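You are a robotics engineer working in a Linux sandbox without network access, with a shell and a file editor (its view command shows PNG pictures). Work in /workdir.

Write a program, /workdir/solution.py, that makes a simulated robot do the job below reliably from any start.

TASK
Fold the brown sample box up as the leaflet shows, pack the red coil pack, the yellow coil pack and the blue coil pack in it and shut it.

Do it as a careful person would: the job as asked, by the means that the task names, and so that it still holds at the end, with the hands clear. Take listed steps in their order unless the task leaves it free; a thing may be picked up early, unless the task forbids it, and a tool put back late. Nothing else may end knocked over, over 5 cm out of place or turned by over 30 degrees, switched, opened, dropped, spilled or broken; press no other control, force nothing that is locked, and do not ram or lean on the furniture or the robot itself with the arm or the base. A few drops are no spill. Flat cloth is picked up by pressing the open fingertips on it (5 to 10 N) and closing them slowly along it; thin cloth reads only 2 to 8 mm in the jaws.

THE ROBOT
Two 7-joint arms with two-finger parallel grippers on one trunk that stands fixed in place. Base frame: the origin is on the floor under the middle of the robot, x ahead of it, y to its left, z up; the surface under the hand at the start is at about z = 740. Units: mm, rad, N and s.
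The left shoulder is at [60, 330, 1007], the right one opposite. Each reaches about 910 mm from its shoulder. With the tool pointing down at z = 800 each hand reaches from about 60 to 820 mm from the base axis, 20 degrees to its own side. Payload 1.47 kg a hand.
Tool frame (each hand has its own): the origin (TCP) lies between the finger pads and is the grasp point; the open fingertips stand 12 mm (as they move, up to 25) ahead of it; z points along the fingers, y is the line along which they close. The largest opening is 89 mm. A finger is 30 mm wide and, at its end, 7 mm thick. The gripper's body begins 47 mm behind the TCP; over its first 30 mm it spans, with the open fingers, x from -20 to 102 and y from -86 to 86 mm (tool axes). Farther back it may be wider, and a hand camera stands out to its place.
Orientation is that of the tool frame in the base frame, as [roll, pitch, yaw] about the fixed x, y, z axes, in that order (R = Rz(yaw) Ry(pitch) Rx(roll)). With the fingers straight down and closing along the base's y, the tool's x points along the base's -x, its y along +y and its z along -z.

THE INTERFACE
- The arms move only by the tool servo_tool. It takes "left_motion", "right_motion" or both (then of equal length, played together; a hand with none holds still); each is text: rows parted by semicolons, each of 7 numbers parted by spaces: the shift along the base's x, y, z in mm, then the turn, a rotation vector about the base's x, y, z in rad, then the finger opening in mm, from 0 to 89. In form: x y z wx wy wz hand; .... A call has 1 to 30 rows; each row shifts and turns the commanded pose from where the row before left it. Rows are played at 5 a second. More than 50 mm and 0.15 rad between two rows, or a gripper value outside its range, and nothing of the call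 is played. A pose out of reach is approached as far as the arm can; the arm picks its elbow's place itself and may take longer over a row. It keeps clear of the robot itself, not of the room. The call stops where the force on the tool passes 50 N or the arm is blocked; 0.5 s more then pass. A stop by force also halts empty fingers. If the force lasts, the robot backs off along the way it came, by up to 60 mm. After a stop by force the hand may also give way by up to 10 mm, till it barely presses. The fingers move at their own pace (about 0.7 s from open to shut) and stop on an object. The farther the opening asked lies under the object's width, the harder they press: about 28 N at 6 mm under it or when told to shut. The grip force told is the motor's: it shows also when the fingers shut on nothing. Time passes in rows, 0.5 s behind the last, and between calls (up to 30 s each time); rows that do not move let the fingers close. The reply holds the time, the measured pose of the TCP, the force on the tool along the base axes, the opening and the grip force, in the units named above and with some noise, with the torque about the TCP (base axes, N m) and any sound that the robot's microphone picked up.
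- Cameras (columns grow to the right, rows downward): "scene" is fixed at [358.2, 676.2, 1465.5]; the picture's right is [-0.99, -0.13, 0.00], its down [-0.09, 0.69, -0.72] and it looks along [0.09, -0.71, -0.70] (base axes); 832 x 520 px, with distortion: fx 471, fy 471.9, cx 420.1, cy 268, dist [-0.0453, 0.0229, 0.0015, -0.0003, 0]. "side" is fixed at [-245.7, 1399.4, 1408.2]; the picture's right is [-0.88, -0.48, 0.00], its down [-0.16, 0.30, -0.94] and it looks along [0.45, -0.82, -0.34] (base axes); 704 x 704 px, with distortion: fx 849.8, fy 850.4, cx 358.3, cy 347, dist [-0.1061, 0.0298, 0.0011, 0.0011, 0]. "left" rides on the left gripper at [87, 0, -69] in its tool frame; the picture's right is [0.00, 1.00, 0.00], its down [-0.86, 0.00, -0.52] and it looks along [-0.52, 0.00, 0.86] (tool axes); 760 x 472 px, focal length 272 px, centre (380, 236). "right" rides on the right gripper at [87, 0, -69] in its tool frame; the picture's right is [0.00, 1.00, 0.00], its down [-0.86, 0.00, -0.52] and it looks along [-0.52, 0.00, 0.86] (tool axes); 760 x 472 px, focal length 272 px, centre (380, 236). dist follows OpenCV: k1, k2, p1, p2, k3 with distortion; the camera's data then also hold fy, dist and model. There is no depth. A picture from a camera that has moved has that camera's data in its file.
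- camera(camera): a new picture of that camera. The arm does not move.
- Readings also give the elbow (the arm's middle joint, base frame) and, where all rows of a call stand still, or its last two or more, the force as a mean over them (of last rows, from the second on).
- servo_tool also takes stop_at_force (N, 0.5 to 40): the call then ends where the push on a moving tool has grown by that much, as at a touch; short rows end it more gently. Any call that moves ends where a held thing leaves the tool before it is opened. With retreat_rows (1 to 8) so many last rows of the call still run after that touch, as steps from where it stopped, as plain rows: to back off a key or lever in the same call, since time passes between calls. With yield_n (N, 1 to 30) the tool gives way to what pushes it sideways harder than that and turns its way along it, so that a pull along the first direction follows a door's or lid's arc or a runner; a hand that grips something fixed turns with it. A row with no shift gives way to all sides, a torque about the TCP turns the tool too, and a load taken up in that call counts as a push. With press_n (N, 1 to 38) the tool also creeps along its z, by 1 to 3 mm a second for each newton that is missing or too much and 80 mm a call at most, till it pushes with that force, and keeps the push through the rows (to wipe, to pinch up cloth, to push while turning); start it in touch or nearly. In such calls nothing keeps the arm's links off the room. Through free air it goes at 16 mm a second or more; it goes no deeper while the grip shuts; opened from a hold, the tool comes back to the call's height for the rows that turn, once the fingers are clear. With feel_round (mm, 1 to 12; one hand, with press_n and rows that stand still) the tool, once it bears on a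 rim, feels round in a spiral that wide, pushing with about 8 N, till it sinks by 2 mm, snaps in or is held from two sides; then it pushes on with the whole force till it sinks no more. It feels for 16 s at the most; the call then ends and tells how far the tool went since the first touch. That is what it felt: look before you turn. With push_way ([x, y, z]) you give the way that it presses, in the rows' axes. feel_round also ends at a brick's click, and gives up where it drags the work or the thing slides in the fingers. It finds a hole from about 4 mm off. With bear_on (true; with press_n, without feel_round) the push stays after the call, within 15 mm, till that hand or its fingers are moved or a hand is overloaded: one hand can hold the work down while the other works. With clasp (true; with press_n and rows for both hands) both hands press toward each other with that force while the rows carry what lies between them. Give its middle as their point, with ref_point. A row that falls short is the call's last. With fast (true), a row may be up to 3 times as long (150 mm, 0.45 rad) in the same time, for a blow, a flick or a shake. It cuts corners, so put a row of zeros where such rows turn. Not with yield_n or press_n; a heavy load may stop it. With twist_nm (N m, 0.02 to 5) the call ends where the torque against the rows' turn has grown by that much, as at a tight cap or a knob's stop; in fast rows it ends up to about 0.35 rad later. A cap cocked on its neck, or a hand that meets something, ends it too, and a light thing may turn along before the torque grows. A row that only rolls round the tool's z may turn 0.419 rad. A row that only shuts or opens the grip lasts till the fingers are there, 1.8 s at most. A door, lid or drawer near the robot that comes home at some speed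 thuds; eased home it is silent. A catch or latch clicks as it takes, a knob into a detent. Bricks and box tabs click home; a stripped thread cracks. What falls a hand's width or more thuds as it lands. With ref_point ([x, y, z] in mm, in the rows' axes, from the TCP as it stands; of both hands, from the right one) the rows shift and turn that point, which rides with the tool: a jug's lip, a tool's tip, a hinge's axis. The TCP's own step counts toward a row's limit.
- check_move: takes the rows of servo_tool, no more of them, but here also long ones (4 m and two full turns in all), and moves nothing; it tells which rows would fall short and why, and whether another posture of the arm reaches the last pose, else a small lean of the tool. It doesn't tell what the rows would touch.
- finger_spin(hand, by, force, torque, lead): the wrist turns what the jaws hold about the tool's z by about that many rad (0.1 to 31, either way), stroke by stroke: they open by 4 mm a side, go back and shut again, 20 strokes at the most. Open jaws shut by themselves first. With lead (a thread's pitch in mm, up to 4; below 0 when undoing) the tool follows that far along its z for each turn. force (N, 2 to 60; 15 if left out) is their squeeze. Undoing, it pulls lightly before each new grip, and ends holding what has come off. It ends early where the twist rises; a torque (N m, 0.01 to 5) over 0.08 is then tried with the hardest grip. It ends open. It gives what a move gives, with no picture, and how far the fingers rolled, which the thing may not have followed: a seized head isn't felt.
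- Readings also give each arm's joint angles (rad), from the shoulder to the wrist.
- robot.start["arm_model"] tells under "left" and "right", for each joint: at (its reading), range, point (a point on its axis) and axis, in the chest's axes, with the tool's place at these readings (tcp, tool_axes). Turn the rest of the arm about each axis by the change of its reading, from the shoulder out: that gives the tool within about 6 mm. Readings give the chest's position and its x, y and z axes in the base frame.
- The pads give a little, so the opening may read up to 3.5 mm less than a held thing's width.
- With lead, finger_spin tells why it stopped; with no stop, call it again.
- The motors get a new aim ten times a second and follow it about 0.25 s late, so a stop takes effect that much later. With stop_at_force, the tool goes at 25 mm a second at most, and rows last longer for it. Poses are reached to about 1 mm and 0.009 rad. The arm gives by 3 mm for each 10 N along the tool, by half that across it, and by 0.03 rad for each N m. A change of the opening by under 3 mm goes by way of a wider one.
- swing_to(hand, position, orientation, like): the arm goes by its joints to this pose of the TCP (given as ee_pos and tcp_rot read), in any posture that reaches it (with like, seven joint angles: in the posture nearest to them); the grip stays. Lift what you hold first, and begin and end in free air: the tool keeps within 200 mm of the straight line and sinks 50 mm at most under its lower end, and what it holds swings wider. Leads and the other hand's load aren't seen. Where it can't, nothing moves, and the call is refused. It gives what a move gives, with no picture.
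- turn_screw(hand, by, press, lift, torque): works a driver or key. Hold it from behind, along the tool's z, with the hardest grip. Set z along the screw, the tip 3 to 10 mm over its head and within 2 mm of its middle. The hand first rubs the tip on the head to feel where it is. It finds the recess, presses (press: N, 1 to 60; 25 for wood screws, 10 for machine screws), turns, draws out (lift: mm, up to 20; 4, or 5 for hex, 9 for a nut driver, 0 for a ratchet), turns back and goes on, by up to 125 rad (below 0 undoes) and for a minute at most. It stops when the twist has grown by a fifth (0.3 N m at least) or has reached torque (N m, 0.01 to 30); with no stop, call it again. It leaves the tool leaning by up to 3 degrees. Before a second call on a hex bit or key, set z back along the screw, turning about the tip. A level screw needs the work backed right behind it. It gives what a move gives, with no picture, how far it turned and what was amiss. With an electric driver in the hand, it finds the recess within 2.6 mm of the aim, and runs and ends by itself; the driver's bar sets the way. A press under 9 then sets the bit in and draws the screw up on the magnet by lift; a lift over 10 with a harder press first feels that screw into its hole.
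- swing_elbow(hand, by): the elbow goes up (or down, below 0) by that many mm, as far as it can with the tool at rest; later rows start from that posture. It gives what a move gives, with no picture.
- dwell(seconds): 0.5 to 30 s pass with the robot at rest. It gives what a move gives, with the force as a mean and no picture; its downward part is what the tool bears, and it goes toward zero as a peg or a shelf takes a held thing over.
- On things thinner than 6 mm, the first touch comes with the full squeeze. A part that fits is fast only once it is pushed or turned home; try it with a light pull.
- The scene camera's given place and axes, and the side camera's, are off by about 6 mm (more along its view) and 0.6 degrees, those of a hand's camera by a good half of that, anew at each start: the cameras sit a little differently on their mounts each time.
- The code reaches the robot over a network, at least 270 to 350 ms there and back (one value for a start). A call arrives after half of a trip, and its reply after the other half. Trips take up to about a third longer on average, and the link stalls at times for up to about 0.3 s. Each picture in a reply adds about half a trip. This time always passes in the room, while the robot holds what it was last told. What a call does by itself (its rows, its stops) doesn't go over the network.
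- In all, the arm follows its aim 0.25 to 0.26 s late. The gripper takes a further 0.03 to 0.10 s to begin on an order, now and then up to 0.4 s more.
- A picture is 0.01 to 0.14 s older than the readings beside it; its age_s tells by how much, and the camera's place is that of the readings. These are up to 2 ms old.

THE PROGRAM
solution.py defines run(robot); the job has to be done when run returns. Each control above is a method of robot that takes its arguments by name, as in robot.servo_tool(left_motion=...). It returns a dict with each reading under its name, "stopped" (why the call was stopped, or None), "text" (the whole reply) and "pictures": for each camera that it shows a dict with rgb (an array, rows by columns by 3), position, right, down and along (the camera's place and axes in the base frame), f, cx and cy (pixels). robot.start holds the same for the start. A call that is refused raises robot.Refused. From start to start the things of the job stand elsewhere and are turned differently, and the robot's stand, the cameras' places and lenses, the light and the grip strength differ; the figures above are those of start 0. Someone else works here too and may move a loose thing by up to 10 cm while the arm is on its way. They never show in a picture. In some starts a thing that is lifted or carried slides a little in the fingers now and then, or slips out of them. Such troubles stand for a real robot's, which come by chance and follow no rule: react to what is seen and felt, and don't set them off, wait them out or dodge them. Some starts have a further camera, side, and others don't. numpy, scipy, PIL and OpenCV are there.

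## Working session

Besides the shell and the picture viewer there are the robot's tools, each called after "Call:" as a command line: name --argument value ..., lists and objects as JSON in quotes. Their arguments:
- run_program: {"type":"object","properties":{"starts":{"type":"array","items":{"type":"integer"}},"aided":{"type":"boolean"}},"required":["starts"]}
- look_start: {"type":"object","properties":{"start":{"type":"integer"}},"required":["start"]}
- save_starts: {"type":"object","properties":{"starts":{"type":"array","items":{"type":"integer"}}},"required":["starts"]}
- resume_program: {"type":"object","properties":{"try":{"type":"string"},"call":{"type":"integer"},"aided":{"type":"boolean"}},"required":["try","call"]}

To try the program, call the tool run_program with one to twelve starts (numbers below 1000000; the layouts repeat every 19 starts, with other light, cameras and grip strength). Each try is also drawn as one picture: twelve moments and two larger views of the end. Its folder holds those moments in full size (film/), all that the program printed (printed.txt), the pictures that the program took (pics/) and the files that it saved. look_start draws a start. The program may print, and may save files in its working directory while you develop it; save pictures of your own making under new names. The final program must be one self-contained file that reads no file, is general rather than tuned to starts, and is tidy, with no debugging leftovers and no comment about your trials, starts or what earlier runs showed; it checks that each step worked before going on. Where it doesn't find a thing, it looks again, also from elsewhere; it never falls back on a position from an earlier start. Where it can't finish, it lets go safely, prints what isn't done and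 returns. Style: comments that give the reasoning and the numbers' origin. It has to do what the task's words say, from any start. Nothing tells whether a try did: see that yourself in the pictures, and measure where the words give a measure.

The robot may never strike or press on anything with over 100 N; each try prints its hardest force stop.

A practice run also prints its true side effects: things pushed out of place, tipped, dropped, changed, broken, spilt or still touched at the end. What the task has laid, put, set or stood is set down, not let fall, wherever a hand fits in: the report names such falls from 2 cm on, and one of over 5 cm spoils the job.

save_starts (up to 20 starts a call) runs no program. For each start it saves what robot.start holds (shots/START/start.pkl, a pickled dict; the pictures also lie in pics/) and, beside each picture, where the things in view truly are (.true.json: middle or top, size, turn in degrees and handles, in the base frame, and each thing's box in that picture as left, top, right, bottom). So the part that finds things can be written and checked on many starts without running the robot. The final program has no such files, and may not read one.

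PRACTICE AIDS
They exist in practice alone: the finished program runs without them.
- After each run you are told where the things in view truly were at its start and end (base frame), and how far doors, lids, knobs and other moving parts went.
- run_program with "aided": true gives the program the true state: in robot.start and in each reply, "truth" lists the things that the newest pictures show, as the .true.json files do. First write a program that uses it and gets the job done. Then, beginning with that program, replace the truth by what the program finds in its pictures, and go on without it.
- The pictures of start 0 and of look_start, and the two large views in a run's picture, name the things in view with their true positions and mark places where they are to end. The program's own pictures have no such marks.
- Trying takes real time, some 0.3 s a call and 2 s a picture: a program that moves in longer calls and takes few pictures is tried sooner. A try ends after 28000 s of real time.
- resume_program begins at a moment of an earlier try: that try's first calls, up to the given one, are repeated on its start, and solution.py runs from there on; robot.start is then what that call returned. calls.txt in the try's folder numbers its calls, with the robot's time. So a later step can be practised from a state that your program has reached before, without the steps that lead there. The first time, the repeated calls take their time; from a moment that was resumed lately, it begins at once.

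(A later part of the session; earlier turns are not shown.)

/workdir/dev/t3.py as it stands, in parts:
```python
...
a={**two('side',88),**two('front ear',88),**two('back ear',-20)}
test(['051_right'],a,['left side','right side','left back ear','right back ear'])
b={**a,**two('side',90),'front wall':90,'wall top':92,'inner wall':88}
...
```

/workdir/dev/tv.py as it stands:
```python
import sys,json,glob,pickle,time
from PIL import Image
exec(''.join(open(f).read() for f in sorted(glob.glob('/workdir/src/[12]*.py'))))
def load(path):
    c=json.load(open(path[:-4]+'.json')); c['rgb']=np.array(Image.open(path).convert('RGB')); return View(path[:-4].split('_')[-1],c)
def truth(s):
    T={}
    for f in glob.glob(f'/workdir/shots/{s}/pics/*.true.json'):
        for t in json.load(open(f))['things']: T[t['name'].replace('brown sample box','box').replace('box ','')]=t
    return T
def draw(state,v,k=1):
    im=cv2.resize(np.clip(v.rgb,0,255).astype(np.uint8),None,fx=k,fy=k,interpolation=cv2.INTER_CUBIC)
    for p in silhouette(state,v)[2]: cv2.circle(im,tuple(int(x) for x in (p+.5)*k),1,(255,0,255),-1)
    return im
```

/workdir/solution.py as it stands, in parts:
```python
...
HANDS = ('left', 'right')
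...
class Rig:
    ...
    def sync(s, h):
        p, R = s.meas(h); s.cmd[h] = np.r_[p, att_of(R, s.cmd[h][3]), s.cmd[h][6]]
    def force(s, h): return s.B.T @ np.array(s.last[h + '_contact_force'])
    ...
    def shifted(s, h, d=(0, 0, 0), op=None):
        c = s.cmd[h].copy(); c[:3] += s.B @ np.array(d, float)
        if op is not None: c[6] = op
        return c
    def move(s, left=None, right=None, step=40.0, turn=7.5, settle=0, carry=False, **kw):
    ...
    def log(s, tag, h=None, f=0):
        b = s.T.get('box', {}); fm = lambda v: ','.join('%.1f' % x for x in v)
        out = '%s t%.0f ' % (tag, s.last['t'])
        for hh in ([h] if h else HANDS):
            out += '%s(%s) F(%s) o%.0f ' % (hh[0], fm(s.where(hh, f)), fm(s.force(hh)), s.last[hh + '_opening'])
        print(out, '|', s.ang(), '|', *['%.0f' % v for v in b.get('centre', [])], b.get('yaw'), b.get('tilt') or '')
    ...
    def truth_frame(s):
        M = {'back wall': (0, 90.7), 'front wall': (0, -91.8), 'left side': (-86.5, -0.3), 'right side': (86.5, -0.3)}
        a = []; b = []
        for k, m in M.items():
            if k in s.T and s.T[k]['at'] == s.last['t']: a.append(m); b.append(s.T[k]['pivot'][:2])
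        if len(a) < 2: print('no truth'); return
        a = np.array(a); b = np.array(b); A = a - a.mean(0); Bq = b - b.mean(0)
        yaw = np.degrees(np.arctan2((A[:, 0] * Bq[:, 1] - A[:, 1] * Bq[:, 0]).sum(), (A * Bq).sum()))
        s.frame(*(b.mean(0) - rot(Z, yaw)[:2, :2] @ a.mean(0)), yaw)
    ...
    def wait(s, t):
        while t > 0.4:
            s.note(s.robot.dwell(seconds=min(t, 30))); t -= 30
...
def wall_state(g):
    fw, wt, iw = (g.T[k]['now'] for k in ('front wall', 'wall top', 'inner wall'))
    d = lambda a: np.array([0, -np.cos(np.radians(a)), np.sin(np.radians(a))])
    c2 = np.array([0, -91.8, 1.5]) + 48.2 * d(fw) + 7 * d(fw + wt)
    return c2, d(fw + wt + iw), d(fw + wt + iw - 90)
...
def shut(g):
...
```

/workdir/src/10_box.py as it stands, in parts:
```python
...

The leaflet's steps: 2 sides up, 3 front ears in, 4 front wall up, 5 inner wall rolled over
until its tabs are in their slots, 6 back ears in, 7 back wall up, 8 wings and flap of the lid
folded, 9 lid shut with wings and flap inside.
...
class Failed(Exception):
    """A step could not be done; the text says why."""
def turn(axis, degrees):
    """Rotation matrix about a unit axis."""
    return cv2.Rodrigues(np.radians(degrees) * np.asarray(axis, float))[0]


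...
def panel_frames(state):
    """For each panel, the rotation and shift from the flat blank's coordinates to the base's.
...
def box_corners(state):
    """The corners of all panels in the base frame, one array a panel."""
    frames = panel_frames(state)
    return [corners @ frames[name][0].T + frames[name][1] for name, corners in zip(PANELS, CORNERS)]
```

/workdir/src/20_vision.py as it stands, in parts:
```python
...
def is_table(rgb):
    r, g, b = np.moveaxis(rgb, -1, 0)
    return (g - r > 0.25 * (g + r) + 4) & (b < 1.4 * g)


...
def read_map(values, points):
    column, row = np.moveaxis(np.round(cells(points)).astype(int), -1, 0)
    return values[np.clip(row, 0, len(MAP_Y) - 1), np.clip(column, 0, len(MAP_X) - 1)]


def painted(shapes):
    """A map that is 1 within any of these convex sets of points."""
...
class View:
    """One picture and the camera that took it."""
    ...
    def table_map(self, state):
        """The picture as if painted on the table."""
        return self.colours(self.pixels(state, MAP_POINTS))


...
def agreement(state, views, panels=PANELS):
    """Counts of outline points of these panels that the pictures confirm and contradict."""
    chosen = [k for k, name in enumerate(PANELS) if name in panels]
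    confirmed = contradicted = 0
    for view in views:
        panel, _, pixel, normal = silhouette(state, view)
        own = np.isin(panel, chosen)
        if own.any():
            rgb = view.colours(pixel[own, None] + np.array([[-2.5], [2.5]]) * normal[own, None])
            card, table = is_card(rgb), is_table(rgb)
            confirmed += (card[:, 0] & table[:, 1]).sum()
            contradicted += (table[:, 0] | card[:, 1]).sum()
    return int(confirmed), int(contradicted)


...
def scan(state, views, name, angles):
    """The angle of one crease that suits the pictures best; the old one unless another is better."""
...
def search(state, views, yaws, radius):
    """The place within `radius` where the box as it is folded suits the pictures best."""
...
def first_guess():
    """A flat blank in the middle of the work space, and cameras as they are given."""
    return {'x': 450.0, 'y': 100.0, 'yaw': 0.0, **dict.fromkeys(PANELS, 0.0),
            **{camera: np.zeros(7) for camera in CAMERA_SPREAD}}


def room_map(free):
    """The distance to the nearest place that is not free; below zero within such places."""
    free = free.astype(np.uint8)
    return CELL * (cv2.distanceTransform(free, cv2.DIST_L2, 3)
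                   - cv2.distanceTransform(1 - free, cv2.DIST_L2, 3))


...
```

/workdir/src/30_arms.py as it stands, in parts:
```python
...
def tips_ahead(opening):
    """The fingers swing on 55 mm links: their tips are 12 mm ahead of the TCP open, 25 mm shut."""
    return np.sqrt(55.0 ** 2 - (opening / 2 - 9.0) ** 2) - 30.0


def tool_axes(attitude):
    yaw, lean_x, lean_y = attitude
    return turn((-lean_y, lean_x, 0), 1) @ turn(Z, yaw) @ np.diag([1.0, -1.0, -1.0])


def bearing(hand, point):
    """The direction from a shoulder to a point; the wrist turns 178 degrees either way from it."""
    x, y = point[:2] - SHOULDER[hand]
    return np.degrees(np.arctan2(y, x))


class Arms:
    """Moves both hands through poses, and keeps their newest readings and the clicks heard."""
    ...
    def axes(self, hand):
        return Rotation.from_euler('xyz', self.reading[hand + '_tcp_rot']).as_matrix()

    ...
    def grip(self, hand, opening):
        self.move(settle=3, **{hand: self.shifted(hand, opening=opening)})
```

```bash
cd /workdir && cat > src/40_plan.py <<'EOF'
# ---------------------------------------------------------------------------------------------
# Planning where the blank is folded and how it gets there.

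# What the blank and the fingers round its edges cover. The side toward the leaflet has room for
# the knuckles too, which stand 60 mm farther out than a pad.
WORK_OUTLINE = [(-90, -222), (110, -222), (195, -150), (195, 150), (175, 310), (110, 378),
                (-90, 378), (-150, 310), (-150, -150)]
WORK_AREA = np.array([(u, v, 0) for u in range(-150, 196, 15) for v in range(-222, 379, 15)
                      if cv2.pointPolygonTest(np.int32(WORK_OUTLINE), (u, v), False) >= 0])
# Straight stretches of the blank's two ends, where a finger can bear on it: (u, v).
CLASP_SPOTS = {'left': [(0, FLAP_END), (-45, FLAP_END), (45, FLAP_END)],
               'right': [(0, INNER_END), (-46, TAB_END), (46, TAB_END),
                         (-105, FRONT_EAR_END), (105, FRONT_EAR_END)]}


def placed(points, place):
    """Points of the box's frame in the base frame, with the box at (x, y, yaw)."""
    return np.asarray(points, float) @ turn(Z, place[2]).T + (place[0], place[1], TABLE)


def patch(u, v, half_width, start, end):
    """A grid of points beyond the blank's end at (u, v)."""
    return [(u + a, v + np.sign(v) * b, 0) for a in np.linspace(-half_width, half_width, 5)
            for b in np.linspace(start, end, 6)]


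def reach_to_spare(place):
    """The right hand's farthest job is the right side; pointing down it reaches 700 mm."""
    return 695 - np.linalg.norm(placed((94, -35, 0), place)[:2] - SHOULDER['right'])


def is_workable(place, room):
    return (read_map(room, placed(WORK_AREA, place)).min() >= 0 and reach_to_spare(place) >= -5
            and 320 <= place[0] <= 490 and place[1] >= 0 and abs(place[2]) <= 9)


def work_place(room):
    """The place with room all round that is nearest to where both hands work at ease."""
    def cost(place):
        tight = max(0, 15 - read_map(room, placed(WORK_AREA, place)).min())
        return (20 * tight + 20 * max(0, -reach_to_spare(place)) + 5 * abs(place[2])
                + np.hypot(place[0] - 400, place[1] - 130))

    return np.array(min(((x, y, yaw) for x in range(330, 481, 6) for y in range(40, 281, 8)
                         for yaw in (0, -3, 3, -6, 6)), key=cost), float)


def clasp_spot(hand, place, room):
    """The spot with the most room for the finger, and then for the hand above it."""
    def merit(spot):
        finger, hand_above = (read_map(room, placed(patch(*spot, *size), place)).min()
                              for size in ((8, 6, 38), (40, 6, 100)))
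        return 10 * min(finger, 15) + np.clip(hand_above, -20, 20) - 0.05 * abs(spot[0])

    return max(CLASP_SPOTS[hand], key=merit)


def drag_path(start, goal, spots, room, room_for_card):
    """Places from start to goal, bowed out as far as it takes to keep off other things."""
    share = np.linspace(0, 1, 13)[1:, None]
    card = np.concatenate([np.linspace(c, np.roll(c, 1, 0), 4).reshape(-1, 3) for c in CORNERS])
    fingers = sum((patch(*spot, 8, 0, 32) for spot in spots), [])

    def path(bow):
        return start + share * (goal - start) + np.sin(np.pi * share) * (*bow, 0)

    def cost(bow):
        gaps = [read_map(space, placed(points, place)).min() for place in path(bow)
                for space, points in ((room_for_card, card), (room, fingers))]
        return (np.maximum(0, 20 - np.array(gaps)) ** 2).sum() + np.hypot(*bow)

    return path(min(((x, y) for x in range(-60, 61, 20) for y in range(-60, 61, 20)), key=cost))


EOF
cat > src/50_job.py <<'EOF'
# ---------------------------------------------------------------------------------------------
# The job. Points and attitudes are in the box's frame, and points are those of the fingertips.

BACK_CREASE = np.array([0, BACK_V, CARD / 2])
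WALL_V = -88.0                                # middle of the rolled front wall, which is 10 thick
WALL_TOP = 51.0
DOWN = (0, 0, 0)
PARK = {'left': (0, 400, 280), 'right': (0, -360, 280)}
# Where a hand's camera sees the part that it works on against the table: tips and attitude.
SEE_SIDES = (0, -90, 115), (-90, 0, 0)
SEE_FRONT = (0, -130, 150), DOWN
SEE_BACK = (0, 110, 150), (90, 0, 0)
SEE_WINGS = (0, 300, 130), (90, 0, 0)
SEE_FLAP = (40, 310, 150), DOWN
# Packs lie side by side along v. This pitch leaves room for a finger between them, and for the
# wings between them and the sides.
PACK_PLACES = {'red': 47.0, 'yellow': 0.0, 'blue': -47.0}
PACK_V = 5.0


def finger_toward(yaw, out):
    """Which finger, +1 or -1 along the tool's y, is on this side of the hand."""
    return 1 if tool_axes((yaw, 0, 0))[:, 1] @ out > 0 else -1


def on_panel(crease, out, radius, angle):
    """A point on the outer face of a panel that stands at this angle."""
    return (crease + out * (radius * cos(angle) + CARD / 2 * sin(angle))
            + Z * (radius * sin(angle) + CARD / 2 * (1 - cos(angle))))


def on_inner_wall(angle, radius):
    """A point on the outer face of the inner wall, rolled by this angle from upright over the
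    standing front wall. The crease on the front wall gives first, the other one after it."""
    def way(a):
        return np.array([0, sin(a), cos(a)])

    top = min(max(angle - 13, 0.6 * angle), 88)
    return (0, -90.4, 49.7) + 7 * way(top) + radius * way(angle) + CARD / 2 * way(angle - 90)


def on_lid(back_wall, lid, radius, off):
    """A point `off` outside the lid's middle plane, at these angles of the two creases."""
    def way(a):
        return np.array([0, cos(a), sin(a)])

    return (BACK_CREASE + (LID_V - BACK_V) * way(back_wall) + radius * way(back_wall + lid)
            + off * way(back_wall + lid - 90))


class Job:
    def __init__(self, robot):
        self.robot, self.arms, self.box = robot, Arms(robot), first_guess()
        self.holding = None                   # the hand that presses the box down, and where
        self.carrying = False
        self.table = self.room = self.room_for_card = None

    # ----- the box's frame

    @property
    def place(self):
        return np.array([self.box[key] for key in PLACE])

    def way(self, direction):
        return turn(Z, self.box['yaw']) @ np.asarray(direction, float)

    def local(self, point):
        return turn(Z, -self.box['yaw']) @ (point - placed((0, 0, 0), self.place))

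    def pose(self, tip, attitude, opening, finger=0, place=None):
        """The pose that puts the tips' middle, or the pad's end of one finger, on this point."""
        place = self.place if place is None else place
        attitude = np.r_[attitude[0] + place[2], turn(Z, place[2])[:2, :2] @ attitude[1:]]
        ahead = tool_axes(attitude) @ (0, finger * opening / 2, tips_ahead(opening))
        return np.r_[placed(tip, place) - ahead, attitude, opening]

    def tip(self, hand, finger=0):
        opening = np.clip(self.arms.opening(hand), 0, OPEN)
        ahead = self.arms.axes(hand) @ (0, finger * opening / 2, tips_ahead(opening))
        return self.local(self.arms.tcp(hand) + ahead)

    def risen(self, hand, height):
        """The hand's pose with the tips at this height at least."""
        return self.arms.shifted(hand, Z * max(0, height - self.tip(hand)[2]))

    # ----- looking

    def view(self, camera):
        return View(camera, self.robot.camera(camera=camera)['pictures'][camera])

    def look(self, cameras, creases=()):
        """Measure where the box is and these creases' angles; more cameras help if need be."""
        views = []
        for batch in (cameras, [camera for camera in CAMERA_SPREAD if camera not in cameras]):
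            views += [self.view(camera) for camera in batch]
            guesses = [self.box]
            if not self.holding or batch is not cameras:
                guesses.append(search(self.box, views, self.box['yaw'] + np.arange(-48, 49, 4), 150))
            fits = [self.settle(guess, views, creases) for guess in guesses]
            counts = [agreement(box, views) for box in fits]
            best = int(np.argmax([confirmed - contradicted for confirmed, contradicted in counts]))
            if counts[best][0] > max(50, 2 * counts[best][1]):
                self.box = fits[best]
                return views
        raise Failed('the box is not to be seen in the shape that it should have')

    @staticmethod
    def settle(box, views, creases):
        spreads = {'x': 10, 'y': 10, 'yaw': 3}
        box = fit(box, views, spreads, (12, 6))
        for name in creases:
            box = scan(box, views, name, np.arange(-30 if 'ear' in name else 0, 121, 5.0))
        return fit(box, views, {**spreads, **dict.fromkeys(creases, 8)}, (10, 5, 2.5))

    def inspect(self, hand, viewpoint, *creases):
        pose = self.pose(*viewpoint, self.arms.aim[hand][6])
        self.arms.move(settle=2, **{hand: [self.risen(hand, viewpoint[0][2] - 25), pose]})
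        self.arms.sync(hand)
        self.look([hand], creases)

    def approach(self, ways, cameras, creases=()):
        """Go to poses near the box and look from there; go anew if it has been moved meanwhile."""
        for _ in range(4):
            before = placed(WORK_AREA, self.place)
            self.arms.move(settle=2, **ways())
            self.look(cameras, creases)
            if np.abs(placed(WORK_AREA, self.place) - before).max() < 12:
                return
        raise Failed('the box does not stay in its place')

    def survey(self):
        """Find the blank, the cameras' errors and the free part of the table.

        Turning a hand turns its camera's error with it, while the blank stays; so pictures
        at three yaws tell the two apart."""
        all_yaws = np.arange(-180, 180, 4.0)
        views = [View(camera, picture) for camera, picture in self.robot.start['pictures'].items()
                 if camera in CAMERA_SPREAD]
        self.box = search(first_guess(), views, all_yaws, 400)
        middle = (400, np.clip(self.box['y'], 0, 250), 0)     # x = 400 is short of the leaflet
        views = []
        for yaw, height in ((-90, 260), (0, 160), (90, 220)):
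            self.arms.move(settle=3, **{
                hand: self.pose((0, v, height), (yaw, 0, 0), OPEN, place=middle)
                for hand, v in (('left', 230), ('right', -130))})
            views += [self.view(hand) for hand in HANDS]
        views.append(self.view('scene'))
        box = search(first_guess(), views[2:4] + views[-1:], all_yaws, 400)
        box = fit(box, views, {'x': 20, 'y': 20, 'yaw': 5, **CAMERA_SPREAD}, (16, 8, 4, 2.5, 2.5))
        counts = np.array([agreement(box, [view]) for view in views])
        if counts[:, 0].sum() < 600 or (counts[:, 1] > 0.7 * counts[:, 0] + 20).any():
            raise Failed('the pictures do not agree on where the blank lies')
        self.box = box
        green = np.any([is_table(view.table_map(box)) for view in views], 0).astype(np.uint8)
        blank = cv2.dilate(painted(box_corners(box)), np.ones((5, 5), np.uint8))
        solid_green = cv2.morphologyEx(green, cv2.MORPH_OPEN, np.ones((7, 7), np.uint8))
        self.table = painted([MAP_POINTS[solid_green > 0]])
        free = cv2.morphologyEx(green | blank, cv2.MORPH_CLOSE, np.ones((3, 3), np.uint8))
        self.room = room_map(free & self.table)
        # The card may hang over the table's edge, where a finger would find no ground.
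        self.room_for_card = room_map(free | cv2.dilate(1 - self.table, np.ones((7, 7), np.uint8)))

    # ----- holding

    def hold(self, hand, v, attitude, cameras, lead_in=()):
        """Press the flat card down with shut fingers, leaning away from the other hand. Friction
        under 32 N stands the 14 N with which the other hand pushes at an edge."""
        if self.holding == (hand, v):
            return
        self.unhold()
        for point in lead_in:
            self.arms.move(**{hand: self.pose(point, attitude, 0)})
        self.approach(lambda: {hand: self.pose((0, v, 80), attitude, 0)}, cameras)
        self.arms.move(settle=1, **{hand: self.pose((0, v, 45), attitude, 0)})
        touched = self.arms.move(step=4, stop_at_force=4, **{hand: self.pose((0, v, -3), attitude, 0)})
        if not touched or self.tip(hand)[2] > 16:
            raise Failed('the holding hand does not find the flat card')
        press = dict(press_n=32, push_way=[0, 0, -1], bear_on=True)
        self.arms.move(settle=4, **{hand: self.arms.shifted(hand)}, **press)
        # The leaning hand pushes sideways too; giving way by its own compliance takes that out.
        relief = 0.3 * self.arms.force(hand) * (1, 1, 0)
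        self.arms.move(step=2, settle=2, **{hand: self.arms.shifted(hand, relief)}, **press)
        self.holding = hand, v

    def unhold(self):
        if self.holding:
            hand, self.holding = self.holding[0], None
            self.arms.move(step=12, settle=1, **{hand: self.arms.shifted(hand, 30 * Z)})
            self.arms.sync(hand)
            self.arms.move(**{hand: self.risen(hand, 80)})

    def hold_floor(self, v):
        if self.holding != ('left', v):
            self.arms.move(right=[self.risen('right', 110), self.pose(*SEE_SIDES, OPEN)])
            self.hold('left', v, (90, 0, 28), ['right', 'left'])

    def on_wall(self, tilt, opening, height=20):
        """Astride the front wall, with the tray tipped about the back crease."""
        tip = BACK_CREASE + turn(X, -tilt) @ ((0, WALL_V, height) - BACK_CREASE)
        return self.pose(tip, (0, 0, tilt), opening)

    def pinch_wall(self, hand, creases=()):
        self.approach(lambda: {hand: self.on_wall(self.box['floor'], 40, 130)}, HANDS, creases)
        tilt = self.box['floor']
        self.arms.place(**{hand: self.on_wall(tilt, 40, WALL_TOP + 10)})
        if self.arms.move(step=5, stop_at_force=6, **{hand: self.on_wall(tilt, 40)}):
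            raise Failed('the fingers come down on the front wall')
        self.arms.move(settle=3, **{hand: self.on_wall(tilt, 0)})
        if not 6 < self.arms.opening(hand) < 15:
            raise Failed('the front wall is not between the fingers')

    def release_wall(self, hand, tilt=0):
        self.arms.move(settle=3, **{hand: self.on_wall(tilt, 40)})
        self.arms.move(step=25, **{hand: self.on_wall(tilt, 40, 110)})

    def park(self, hand):
        self.arms.move(**{hand: [self.risen(hand, 200), self.pose(PARK[hand], DOWN, 40)]})

    def let_go(self):
        """Set down what is carried, let go of the box and take both hands away from it."""
        if self.carrying:
            self.carrying = False
            self.arms.move(step=5, stop_at_force=5,
                           right=self.arms.shifted('right', -Z * (self.tip('right')[2] - 12)))
        for hand in HANDS:
            opening = self.arms.opening(hand)
            if opening > self.arms.aim[hand][6] + 3:
                self.arms.grip(hand, min(opening + 12, OPEN))
            if not self.holding or self.holding[0] != hand:
                back = self.arms.shifted(hand, -60 * self.arms.axes(hand)[:, 2])
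                self.arms.move(step=15, settle=2, **{hand: back})
                self.arms.sync(hand)
        self.unhold()
        for hand in HANDS:
            self.park(hand)

    # ----- bringing the blank to where both hands reach all of it

    def drag_blank(self):
        """Clasp the blank's two ends between the shut fingers of both hands and slide it."""
        for _ in range(3):
            if is_workable(self.place, self.room):
                return
            goal = work_place(self.room)
            if np.abs((goal - self.place) * (1, 1, 3)).max() < 6:
                return

            def beside(hand, gap, height, place=None):
                u, v = spots[hand]
                # A finger is 31 mm wide, and bears on the edge with its narrow side.
                return self.pose((u, v + np.sign(v) * (15.5 + gap), height),
                                 (90 * np.sign(v), 0, 0), 0, place=place)

            def hover():
                spots.update({hand: clasp_spot(hand, self.place, self.room) for hand in HANDS})
                return {hand: beside(hand, 6, 70) for hand in HANDS}

            spots = {}
            self.approach(hover, HANDS)
            self.arms.place(**{hand: beside(hand, 6, 35) for hand in HANDS})
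            if self.arms.move(step=5, stop_at_force=6, **{h: beside(h, 6, 0.5) for h in HANDS}):
                if max(self.tip(hand)[2] for hand in HANDS) > 2:
                    raise Failed('a finger comes down on something beside the blank')
            gap = 0.0
            for _ in range(6):
                self.arms.move(step=3, settle=3, **{h: beside(h, gap, 0.2) for h in HANDS})
                squeeze = (self.arms.force('left') - self.arms.force('right')) @ self.way(Y) / 2
                if squeeze > 4.5:
                    break
                gap -= 0.7
            else:
                raise Failed('the blank is not between the fingers')
            path = drag_path(self.place, goal, spots.values(), self.room, self.room_for_card)
            self.arms.move(step=12, settle=2, **{
                hand: [beside(hand, gap, 0.2, place) for place in path] for hand in HANDS})
            self.box.update(zip(PLACE, goal))
            self.arms.move(step=5, **{hand: beside(hand, 6, 2) for hand in HANDS})
            self.arms.move(settle=2, **{hand: beside(hand, 6, 150) for hand in HANDS})
            self.look(HANDS)

    # ----- folding

    def pluck(self, hand, crease, out, length, yaw, press):
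        """Lift a flat panel's edge by friction: the pad stands on the table, presses on the edge
        toward the crease and rises. From 43 degrees the panel springs back to about 16."""
        finger, attitude = finger_toward(yaw, out), (yaw, *(3 * out[:2]))
        inward = [float(c) for c in self.way(-out)]

        def beside(gap, height):
            return self.pose(crease + out * (length + gap) + Z * height, attitude, OPEN, finger)

        def arc(angle):
            return self.way(length * (out * (cos(angle) - 1) + Z * sin(angle)))

        self.arms.move(**{hand: beside(5, 90)})
        self.arms.place(**{hand: beside(5, 12)})
        self.arms.move(step=3, settle=2, **{hand: beside(5, -0.6)})
        if self.tip(hand, finger)[2] < 1.6:
            self.arms.move(settle=3, press_n=5, push_way=inward, **{hand: beside(1, -0.6)})
            tip = self.tip(hand, finger)
            if tip[2] < 1.8 and abs((tip - crease) @ out - length) < 4:
                first = np.degrees(10 / length)
                self.arms.move(step=1.7, press_n=press, push_way=inward,
                               **{hand: self.arms.shifted(hand, arc(first))})
                if -self.arms.force(hand) @ inward > press / 2:
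                    first = np.degrees(self.tip(hand, finger)[2] / length)
                    angles = np.linspace(first, 45, 12 if length < 60 else 20)[1:]
                    self.arms.move(press_n=press, push_way=inward, **{
                        hand: [self.arms.shifted(hand, arc(a) - arc(first)) for a in angles]})
        self.arms.move(step=15, settle=2, **{hand: beside(14, max(12, self.tip(hand, finger)[2]))})
        self.arms.sync(hand)

    def raise_edge(self, hand, name, crease, out, length, yaw, viewpoint, press=14, enough=12):
        """Pluck at a panel until it stays up far enough for a pad to get behind it."""
        for _ in range(5):
            if self.box[name] >= enough:
                return
            self.pluck(hand, crease, out, length, yaw, press)
            self.inspect(hand, viewpoint, name)
        if self.box[name] < enough:
            raise Failed('the %s does not come up from the table' % name)

    def overbend(self, hand, crease, out, length, yaw, upto, seconds, opening=OPEN, lean=0):
        """Push a raised panel over to `upto` and keep it there. A crease then springs back to
        about 0.63 of what it was bent beyond 11 degrees. Ends with the pad outside the panel."""
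        finger, radius = finger_toward(yaw, out), length - 10.5

        def pad(point, lean, opening):
            return self.pose(point, (yaw, *(lean * out[:2])), opening, finger)

        self.arms.move(**{hand: pad(crease + out * (length + 10) + Z * 90, 3, OPEN)})
        self.arms.place(**{hand: pad(crease + out * (length + 10) + Z * 3, 3, OPEN)})
        # The panel's edge rides on the pad, 10 mm above its end, until the panel is upright.
        up = [pad(crease + out * (length * cos(a) + CARD / 2) + Z * max(3, length * sin(a) - 10.5),
                  3 * (a < 35), np.interp(a, (30, 90), (OPEN, opening)))
              for a in (16, 30, 42, 55, 70, 90)]
        over = [pad(on_panel(crease, out, radius, a), lean * (a - 90) / (upto - 90), opening)
                for a in np.linspace(90, upto, 9)[1:]]
        self.arms.move(step=8, settle=1, **{hand: up + over})
        self.arms.wait(seconds)
        self.arms.move(step=20, **{hand: over[-2::-2] + [pad(crease + out * 20 + Z * radius, 0, opening)]})

    def fold_sides(self):
        self.hold_floor(25)
        length = SIDE_END - SIDE_U
        for side in ('right', 'left'):
            name, out = side + ' side', SIGN[side] * X
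            ears = side + ' front ear', side + ' back ear'
            self.inspect('right', SEE_SIDES, name)
            self.raise_edge('right', name, SIDE_U * out - 35 * Y, out, length, -90, SEE_SIDES)
            for _ in range(3):
                if 76 <= self.box[name] <= 91:
                    break
                # The ears stop the side at 150 degrees, where they meet the flat walls.
                crease = SIDE_U * out - 68 * Y
                self.overbend('right', crease, out, length, -90, 165, 7)
                # A side that leans inward jams its ear; the other finger stands it up again.
                self.arms.move(step=20, right=[
                    self.pose(crease + out * u + Z * z, (-90, 0, 0), 50, -finger_toward(-90, out))
                    for u, z in ((-25, 25), (-25, 25), (-6, 25), (1.5, 25), (1.5, 25), (-15, 25))])
                self.box.update({name: 82.0, **dict.fromkeys(ears, -20.0)})
                self.inspect('right', SEE_SIDES, name, *ears)
            if not 76 <= self.box[name] <= 91:
                raise Failed('the %s does not stay up' % name)

    def fold_ears(self, hand, end, viewpoint):
        """Sweep each ear in with one finger and pinch it flat on its side, which the other finger
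        backs. From there it springs back to a right angle."""
        along, yaw = (-1, -90) if end == 'front' else (1, 90)
        # Places of the sweeping pad, as (u, v, opening), round the crease at (86.5, 88).
        sweep = [(125, 130, 0), (95, 132, 25), (70, 126, 50), (52, 112, 65), (46, 95, 65),
                 (48, 80, 60), (52, 66, 50)]
        pinch = [(52, 64, 37), (63, 62, 26), *[(74, 62, 14.5)] * 4, (63, 62, 26), (52, 66, 37),
                 (48, 85, 41), (48, 112, 41)]
        for side in ('right', 'left'):
            name, s = '%s %s ear' % (side, end), SIGN[side]

            def pad(u, v, opening, z=14):
                return self.pose((s * u, along * v, z), (yaw, 0, 0), opening, finger_toward(yaw, -s * X))

            for _ in range(3):
                if self.box[name] > 65:
                    break
                self.arms.move(**{hand: pad(150, 126, 0, 90)})
                self.arms.place(**{hand: pad(150, 126, 0)})
                for places in (sweep, pinch):
                    self.arms.move(step=8, **{hand: [pad(*place) for place in places]})
                self.box.update({name: 86.0, side + ' side': 88.0})
                self.inspect(hand, viewpoint, side + ' side', name)
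            if self.box[name] <= 65:
                raise Failed('the %s does not stay in' % name)

    def fold_front_ears(self):
        self.hold_floor(25)
        self.fold_ears('right', 'front', SEE_SIDES)

    def fold_front_wall(self):
        """Stand the front wall up against the ears and roll the inner wall over them."""
        self.hold_floor(60)
        creases = 'front wall', 'wall top', 'inner wall'
        self.inspect('right', SEE_FRONT, *(creases if self.box['front wall'] > 30 else creases[:1]))
        if self.box['front wall'] < 30:
            crease, length = FRONT_V * Y, FRONT_V - INNER_END
            self.raise_edge('right', 'front wall', crease, -Y, length, 0, SEE_FRONT, press=10, enough=11)

            def pad(v, z):
                return self.pose((0, FRONT_V - v, z), (0, 0, -3), OPEN, finger_toward(0, -Y))

            self.arms.move(right=pad(length + 10, 90))
            self.arms.place(right=pad(length + 10, 8))
            self.arms.move(step=10, settle=2, right=[pad(length * cos(a) + CARD / 2, length * sin(a) - 16)
                                                     for a in (18, 30, 42, 55, 70, 80, 90)])
            self.arms.wait(5)
            self.arms.move(step=20, right=[pad(45, 84), pad(110, 110)])
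            self.box['front wall'] = 47.0
            self.inspect('right', SEE_FRONT, 'front wall')
            if self.box['front wall'] < 30:
                raise Failed('the front wall does not come up')
        if self.box['front wall'] < 80:
            self.crease_wall_top()
            self.turn_inner_wall_down()
        for _ in range(3):
            self.pinch_inner_wall()
            self.box.update(dict.fromkeys(creases, 90.0))
            self.inspect('right', SEE_FRONT, 'front wall')
            if self.box['front wall'] < 80:
                raise Failed('the rolled front wall springs open again')
            # Pushing on the wall's top sends both tabs into their slots, each with a click.
            self.arms.move(right=self.pose((0, -84.6, 90), DOWN, 0), settle=2)
            self.arms.place(right=self.pose((0, -84.6, 60), DOWN, 0))
            self.arms.move(step=1.5, stop_at_force=35, right=self.arms.shifted('right', -20 * Z))
            self.arms.move(settle=1, right=self.arms.shifted('right', 40 * Z))
            if self.arms.clicks >= 2:
                break
        else:
            print('The front wall stands, but its tabs were not both heard to click home.')
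        self.box.update({name: 90.0 for name in (*creases, 'left side', 'right side')})

    def crease_wall_top(self):
        """Push the inner wall over with the outer pad, so that it stays leaning over the tray."""
        def pad(point, opening=50):
            return self.pose(point, DOWN, opening, finger_toward(0, -Y))

        def at(angle):
            # Past the level, the finger's 5.5 mm thick end bears with its outer corner.
            return pad(on_inner_wall(angle, 34) + Z * 5.5 * np.tan(np.radians(max(0, angle - 90))))

        self.arms.move(right=pad((0, -190, 120)))
        self.arms.place(right=pad((0, -190, 55)))
        self.arms.move(step=10, settle=1, right=[pad((0, -160, 60)), pad((0, -125, 80)), at(0)])
        for angles in ((15, 30, 45), (60, 75, 90), (100, 110), (120, 130)):
            self.arms.move(step=6, settle=1, right=[at(a) for a in angles])
            if self.arms.force('right')[2] > 18:
                break
        self.arms.wait(5)
        self.arms.move(step=15, settle=1, right=[at(a) for a in (105, 80, 50, 20, -10)]
                       + [pad((0, -140, 90)), pad((0, -165, 90), OPEN)])

    def turn_inner_wall_down(self):
        """The outer pad keeps the front wall up while the inner one, as the hand straightens,
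        turns the inner wall down into the tray."""
        outer = finger_toward(0, -Y)

        def behind(v, z, opening=OPEN):
            return self.pose((0, v, z), (0, 0, -45), opening, outer)

        self.arms.move(right=behind(-165, 70))
        self.arms.place(right=behind(-140, 26))
        self.arms.move(step=8, settle=1, right=[behind(-115, 34), behind(-92.1, 41)])
        self.arms.move(settle=2, right=[behind(-92.1, 41, opening) for opening in (80, 70, 60, 50)])
        for angle, lean, radius in ((70, -33, 33), (85, -24, 33), (100, -16, 34), (115, -10, 36),
                                    (130, -5, 38), (142, -2, 40), (152, 0, 41)):
            point = on_inner_wall(angle, radius)
            opening = (point[1] - FRONT_V + CARD / 2) / cos(lean)
            self.arms.move(step=4, settle=1, right=self.pose(point, (0, 0, lean), opening, -outer))

    def pinch_inner_wall(self):
        """Pinch the inner wall against the ears. The hand rises as it shuts, because the tabs
        jam on the floor if they are dragged down."""
        def astride(opening, z):
            return self.pose((0, FRONT_V - CARD / 2 + max(opening, 10.5) / 2, z), DOWN, opening)

        if self.tip('right')[2] > WALL_TOP:
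            self.arms.place(right=astride(30, 70))
        for _ in range(3):
            self.arms.move(step=3, settle=1, right=astride(30, 10))
            for opening, z in ((23, 11), (16, 14), (10, 17), (0, 19)):
                self.arms.move(step=1.5, settle=1, right=astride(opening, z))
            if self.arms.opening('right') < 14:
                self.arms.move(step=1, settle=1, right=astride(0, 15))
                self.release_wall('right')
                return
            self.arms.move(settle=2, right=astride(30, 19))
        raise Failed('the inner wall does not go down behind the ears')

    def fold_back_ears(self):
        self.pinch_wall('right')
        self.unhold()
        self.inspect('left', SEE_BACK, 'left back ear', 'right back ear')
        self.fold_ears('left', 'back', SEE_BACK)
        self.release_wall('right')
        self.park('right')

    def fold_back_wall(self):
        """Make the back crease by tipping the tray, so that the lid stays flat on the table for
        its wings and flap. The lid's weight then leaves the tray standing at about 37 degrees."""
        self.pinch_wall('left', ['floor'])
        start = self.box['floor']
        if start < 5 and self.box['y'] > 160:
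            # The right hand is to reach the lid; the rolled front wall has left 100 mm free.
            self.box['y'] = max(150, self.box['y'] - 75)
            self.arms.move(step=10, settle=1, left=self.on_wall(0, 0))
        self.arms.move(step=20, settle=1, left=[self.on_wall(a, 0) for a in np.linspace(start, 92, 20)])
        self.arms.wait(7)
        self.arms.move(settle=1, left=[self.on_wall(a, 0) for a in range(90, 44, -5)])
        self.release_wall('left', 45)
        self.box['floor'] = 37.0
        self.arms.move(settle=2, left=self.pose((0, 300, 240), DOWN, OPEN))
        self.look(HANDS, ['floor'])
        if self.box['floor'] < 20:
            raise Failed('the back crease does not take')

    def fold_wings_and_flap(self):
        if not self.holding:
            self.arms.move(left=[self.risen('left', 220), self.pose((0, 370, 200), (90, 0, 0), OPEN)])
        self.hold('right', 179, (0, 0, -23), ['left'], [(0, -150, 220), (0, 0, 195), (0, 120, 125)])
        length = WING_END - WING_U
        for side in ('right', 'left'):
            name, out = side + ' wing', SIGN[side] * X
            crease, upto = WING_U * out + 270 * Y, 155
            self.inspect('left', SEE_WINGS, name)
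            self.raise_edge('left', name, crease, out, length, 90, SEE_WINGS)
            # A wing that leans out by more than 7 degrees lands on the side instead of inside it.
            for _ in range(4):
                if self.box[name] >= 85:
                    break
                if self.box[name] > 60:
                    upto = min(175, upto + (88 - self.box[name]) / 0.63)
                self.overbend('left', crease, out, length, 90, upto, 6, opening=40)
                self.box[name] = 86.0
                self.inspect('left', SEE_WINGS, name)
            if self.box[name] < 83:
                raise Failed('the %s does not stay up' % name)
        crease, length = FLAP_V * Y, FLAP_END - FLAP_V
        self.inspect('left', SEE_FLAP, 'flap')
        self.raise_edge('left', 'flap', crease, Y, length, 0, SEE_FLAP)
        # The flap clears the front wall on its way down only if it leans inward by 7 degrees.
        for _ in range(3):
            if self.box['flap'] >= 97:
                break
            self.overbend('left', crease, Y, length, 0, 178, 8, opening=40, lean=15)
            self.box['flap'] = 102.0
            self.inspect('left', SEE_FLAP, 'flap')
        if self.box['flap'] < 95:
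            raise Failed('the flap does not stay up')
        self.arms.move(left=self.pose((0, 400, 240), DOWN, 40))
        self.unhold()
        self.arms.move(right=[self.pose(p, (0, 0, -23), 0) for p in ((0, 120, 125), (0, 0, 195))])
        self.park('right')

    def lay_tray_down(self):
        if self.box['floor'] > 5:
            self.arms.move(left=self.pose((0, 150, 280), (0, 0, 30), 40))
            self.pinch_wall('left', ['floor'])
            tilt = self.box['floor']
            self.arms.move(step=20, settle=2, left=[self.on_wall(a, 0) for a in np.linspace(tilt, 0, 12)])
            self.release_wall('left')
            self.box.update({'floor': 0.0, 'back wall': tilt - 2})
        self.arms.move(settle=2, left=[self.risen('left', 240), self.pose((0, 100, 300), DOWN, 40)])
        self.look(HANDS, ['floor', 'back wall'])
        if self.box['floor'] > 5:
            raise Failed('the tray does not lie flat')
        self.box['floor'] = 0.0
        self.park('left')

    # ----- packing

    def seek_pack(self, colour):
        """Look for a pack from where the hands are, and then from other places over the table."""
        for spot in (None, (450, -250), (400, -50), (450, -400), (380, 150)):
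            if spot:
                above = self.pose((0, 0, 280), DOWN, 50, place=(*spot, 0))
                self.arms.move(settle=2, right=[self.risen('right', 200), above])
            packs = [find_pack(self.box, self.view(camera), colour, self.table)
                     for camera in ('right', 'scene')]
            packs = [pack for pack in packs if pack and pack['misfit'] < 16]
            if packs:
                return min(packs, key=lambda pack: pack['misfit'])
        raise Failed('the %s pack is not to be seen' % colour)

    def over_pack(self, pack, height, opening):
        least = bearing('right', pack['middle']) - 165
        place = (*pack['middle'][:2], least + (pack['yaw'] - least) % 180)
        pose = self.pose((0, 0, height), DOWN, pack['width'], place=place)
        return np.r_[pose[:6], opening]

    def is_packed(self, pack, u):
        middle, yaw = self.local(pack['middle']), (pack['yaw'] - self.box['yaw']) % 180 - 90
        return (abs(middle[0] - u) < 8 and abs(middle[1] - PACK_V) < 20 and abs(yaw) < 8
                and pack['misfit'] < 3)

    def pick(self, colour, pack):
        """Take a pack by the top 9 mm of its long sides: only the fingers' ends are thin enough
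        to go between two packs. Returns how high the tips are above its underside."""
        for _ in range(5):
            self.arms.move(settle=2, right=[self.risen('right', 100), self.over_pack(pack, 120, 70)])
            seen = find_pack(self.box, self.view('right'), colour, self.table)
            still = seen and np.linalg.norm(seen['middle'] - pack['middle']) < 12 and seen['misfit'] < 3
            pack = seen or self.seek_pack(colour)
            if still:
                break
        else:
            raise Failed('the %s pack does not lie flat and still' % colour)
        opening = pack['width'] + 12
        high = PACK_WIDTH + PACK_HEIGHT - pack['width'] - 9
        self.arms.place(right=self.over_pack(pack, pack['base'] + high + 22, opening))
        low = self.over_pack(pack, pack['base'] + high, opening)
        if self.arms.move(step=4, stop_at_force=5, right=low):
            raise Failed('the fingers come down on the %s pack' % colour)
        self.arms.grip('right', 0)
        if abs(self.arms.opening('right') - pack['width']) > 5:
            raise Failed('the %s pack is not between the fingers' % colour)
        self.carrying = True
        return pack['width'], high

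    def put_in(self, u, width, high):
        """Carry the held pack to its place and set it down. Tells whether it stayed in the hand."""
        def over(height):
            return np.r_[self.pose((u, PACK_V, height + high), (-90, 0, 0), width)[:6], 0]

        def carry(poses, **options):
            self.arms.move(carry=True, right=poses, **options)
            self.carrying = self.arms.opening('right') > width - 6
            return self.carrying

        clear = WALL_TOP + 20
        if not carry([self.risen('right', clear + high), over(clear)], step=25, settle=1):
            return False
        self.look(HANDS)
        if not carry([over(clear), over(WALL_TOP + 5)], step=20, settle=1):
            return False
        if not carry(over(CARD), step=4, stop_at_force=5):
            return False
        if self.tip('right')[2] > CARD + high + 15:
            carry(over(clear), step=20)
            raise Failed('the pack does not go down into the box')
        self.carrying = False
        self.arms.grip('right', width + 7)
        self.arms.move(step=20, right=self.risen('right', 70))
        return True

    def pack(self, colour):
        pack = self.seek_pack(colour)
        for _ in range(5):
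            if self.put_in(PACK_PLACES[colour], *self.pick(colour, pack)):
                self.arms.move(settle=2, right=self.pose((0, 10, 150), (-90, 0, 0), OPEN))
                pack = find_pack(self.box, self.look(['right'])[0], colour, self.table)
                if pack and self.is_packed(pack, PACK_PLACES[colour]):
                    return
            self.arms.move(settle=2, right=self.arms.shifted('right', opening=OPEN))
            self.arms.move(settle=2, right=self.risen('right', 220))
            pack = self.seek_pack(colour)
        raise Failed('the %s pack does not get to its place' % colour)

    # ----- shutting

    def shut_lid(self):
        """The right hand holds the tray while the left one's shut fingers swing the lid up from
        behind; the right one leaves before the lid comes down on it."""
        def behind(back_wall, lid, radius, lean):
            # The two shut fingers are 12 mm thick, and their corner touches first.
            off = CARD / 2 + 6 * max(0, cos(back_wall + lid - 90 - lean))
            return self.pose(on_lid(back_wall, lid, radius, off), (0, 0, lean), 0)

        self.pinch_wall('right', ['back wall'])
        start = self.box['back wall']
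        self.arms.move(left=[self.pose((0, 380, 260), (0, 0, 30), 0),
                             behind(start - 20, 0, 185, 45), behind(start - 10, 0, 158, 45)])
        self.arms.move(step=20, left=[behind(a, 5, 158, 45) for a in np.linspace(start - 5, 88, 8)])
        self.arms.move(step=15, settle=1, left=[behind(91, a, 158 - a / 5, 45) for a in (5, 15, 25, 30)])
        self.arms.grip('right', 40)
        self.arms.move(step=15, right=[self.on_wall(0, 40, 62), self.pose((0, -250, 120), DOWN, 40)])
        self.box.update({'back wall': 90.0, 'lid': 30.0})
        for angles in ((40, 50, 60), (68, 74, 78, 82, 86, 89)):
            if self.arms.move(step=5, stop_at_force=6, left=[
                    behind(91, a - 1, 158 - a / 5, min(45, 0.9 * (90 - a))) for a in angles]):
                raise Failed('the lid catches on the tray')
        self.arms.move(step=1.5, stop_at_force=15, left=self.arms.shifted('left', -12 * Z))
        self.arms.wait(10)
        self.arms.move(step=3, left=self.arms.shifted('left', 20 * Z))
        self.box['lid'] = 90.0
        self.arms.move(settle=2, left=[self.risen('left', 150), self.pose((0, 0, 220), DOWN, OPEN)])
        self.arms.wait(5)
        self.look(list(CAMERA_SPREAD), ['lid'])
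        if self.box['lid'] < 85:
            raise Failed('the lid does not stay shut')


def run(robot):
    job = Job(robot)
    steps = [('find the blank', job.survey),
             ('slide the blank to where there is room', job.drag_blank),
             ('fold the sides up', job.fold_sides),
             ('fold the front ears in', job.fold_front_ears),
             ('fold the front wall up and roll it over', job.fold_front_wall),
             ('fold the back ears in', job.fold_back_ears),
             ('fold the back wall up', job.fold_back_wall),
             ('fold the wings and the flap', job.fold_wings_and_flap),
             ('lay the tray down', job.lay_tray_down),
             *[('pack the %s coil pack' % colour, lambda colour=colour: job.pack(colour))
               for colour in PACK_PLACES],
             ('shut the box', job.shut_lid)]
    for done, (name, step) in enumerate(steps):
        for _ in range(4):
            try:
                step()
                break
            except (Failed, robot.Refused) as trouble:
                print('Could not %s: %s.' % (name, trouble))
                try:
                    job.let_go()
                except (Failed, robot.Refused) as trouble:
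                    print('Could not take the hands away: %s.' % trouble)
        else:
            print('Not done:', '; '.join(name for name, _ in steps[done:]) + '.')
            return
    print('The box is folded, packed and shut.')
EOF
cat > dev/harness.py <<'EOF'


# ================= development harness (not part of the final program)
import sys, time, traceback, pickle
_log = open('log.txt', 'w')
_T = {}
def _w(*a):
    print(*a, file=_log, flush=True)
def _short(k): return ''.join(w[0] for w in k.split()) if ' ' in k else k
class _Spy:
    def __init__(s, robot):
        s.r = robot; s.start = robot.start; s.Refused = robot.Refused; s.n = 0; s.t = 0; s.job = None; s.see(robot.start)
    def see(s, r):
        s.t = r.get('t', s.t)
        for t in r.get('truth', []) or []:
            _T[t['name'].replace('brown sample box', 'box').replace('box ', '')] = dict(t, n=s.n)
    def ang(s):
        return ' '.join('%s=%.0f' % (_short(k), t['now']) for k, t in sorted(_T.items()) if 'now' in t and t['n'] == s.n and abs(t['now']) > 0.6)
    def __getattr__(s, name):
        def call(**kw):
            r = getattr(s.r, name)(**kw); s.n += 1; s.see(r)
            if name != 'camera':
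                f = sys._getframe(1); st = []
                while f and len(st) < 2:
                    if f.f_code.co_name not in ('move', 'wait', 'place', 'grip', 'carry'): st.append('%s:%d' % (f.f_code.co_name, f.f_lineno))
                    f = f.f_back
                j = s.job; old = j.arms.reading; j.arms.reading = r; out = ''
                for h in HANDS:
                    if h + '_motion' in kw or (name == 'dwell' and j.tip(h)[2] < 200):
                        out += '%s(%.1f,%.1f,%.1f) F(%.1f,%.1f,%.1f) o%.0f ' % (h[0], *j.tip(h), *(turn(Z, -j.box['yaw']) @ j.arms.force(h)), j.arms.opening(h))
                j.arms.reading = old
                extra = [l for l in r['text'].split('\n') if not l.startswith(('left_', 'right_', 'chest', 't:', 'left joints', 'right joints', 'stops so far'))]
                _w('  %d t%.0f %s %s| %s %s' % (s.n, s.t, st[0], out, s.ang(), ('! ' + ' | '.join(extra)[:110]) if extra else ''))
            return r
        return call
def _place_error(job, spy):
    M = {'back wall': (0, 91.7), 'front wall': (0, -91.6), 'left side': (-86.5, 0), 'right side': (86.5, 0), 'lid': (0, 139.1), 'flap': (0, 312.1)}
    F = panel_frames(job.box); e = []
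    for k, m in M.items():
        k2 = 'lid flap' if k == 'flap' else k
        if k2 in _T and _T[k2]['n'] == spy.n:
            e.append(turn(Z, -job.box['yaw']) @ (F[k][0] @ (*m, 1.5) + F[k][1] - _T[k2]['pivot']))
    return 'err u%.1f v%.1f yaw%.1f' % (*np.mean(e, 0)[:2], job.box['yaw'] - _T['box']['yaw']) if e else ''
_run = run
def run(robot):
    spy = _Spy(robot)
    init, look, survey = Job.__init__, Job.look, Job.survey
    def _init(j, r): spy.job = j; init(j, r)
    def _look(j, cameras, creases=()):
        try: views = look(j, cameras, creases)
        except Failed: _w('LOOK FAILED', spy.n, spy.ang()); pickle.dump(j.box, open('box_%03d.pkl' % spy.n, 'wb')); raise
        _w('LOOK %d t%.0f %s (%.1f %.1f %.1f) %s %s %s | %s' % (spy.n, spy.t, ''.join(v.camera[0] for v in views), *j.place, agreement(j.box, views), _place_error(j, spy), ' '.join('%s=%.1f' % (_short(k), j.box[k]) for k in creases), spy.ang()))
        pickle.dump(j.box, open('box_%03d.pkl' % spy.n, 'wb'))
        return views
    def _survey(j):
        survey(j); _w('SURVEY', np.round(j.place, 1), _place_error(j, spy), *[np.round(j.box[c], 2) for c in CAMERA_SPREAD], 'workable', is_workable(j.place, j.room), work_place(j.room))
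        pickle.dump(j.box, open('box_%03d.pkl' % spy.n, 'wb')); cv2.imwrite('room.png', np.clip(128 + 4 * j.room, 0, 255).astype(np.uint8))
    Job.__init__, Job.look, Job.survey = _init, _look, _survey
    global find_pack
    fp = find_pack
    def find_pack(state, view, colour, table):
        p = fp(state, view, colour, table); t = _T.get(colour + ' coil pack')
        _w('PACK', spy.n, view.camera, colour, p and '(%.0f %.0f %.0f) local %s base %.0f w%.0f m%.1f' % (*p['middle'][:2], p['yaw'], np.round(spy.job.local(p['middle'])[:2]), p['base'], p['width'], p['misfit']), t and (t['centre'], t.get('yaw'), t.get('tilt')))
        return p
    fi = Failed.__init__
    def _fi(s, *a): _w('FAILED', *a); fi(s, *a)
    Failed.__init__ = _fi
    try: _run(spy)
    except Exception: traceback.print_exc(file=_log); _log.flush(); raise
    print('t=%.0f' % spy.t, spy.ang()); _w('END t=%.0f' % spy.t, spy.ang())
EOF
cat > mk.sh <<'EOF'
#!/bin/bash
# ./mk.sh [harness files]: src/*.py + extras -> solution.py
cd /workdir; cat src/*.py "$@" > solution.py; python3 -m py_compile solution.py; wc -l solution.py
EOF
./mk.sh dev/harness.py; python3 -m pyflakes solution.py 2>&1 | head
```

```text
1416 solution.py
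python3.13: No module named pyflakes
```

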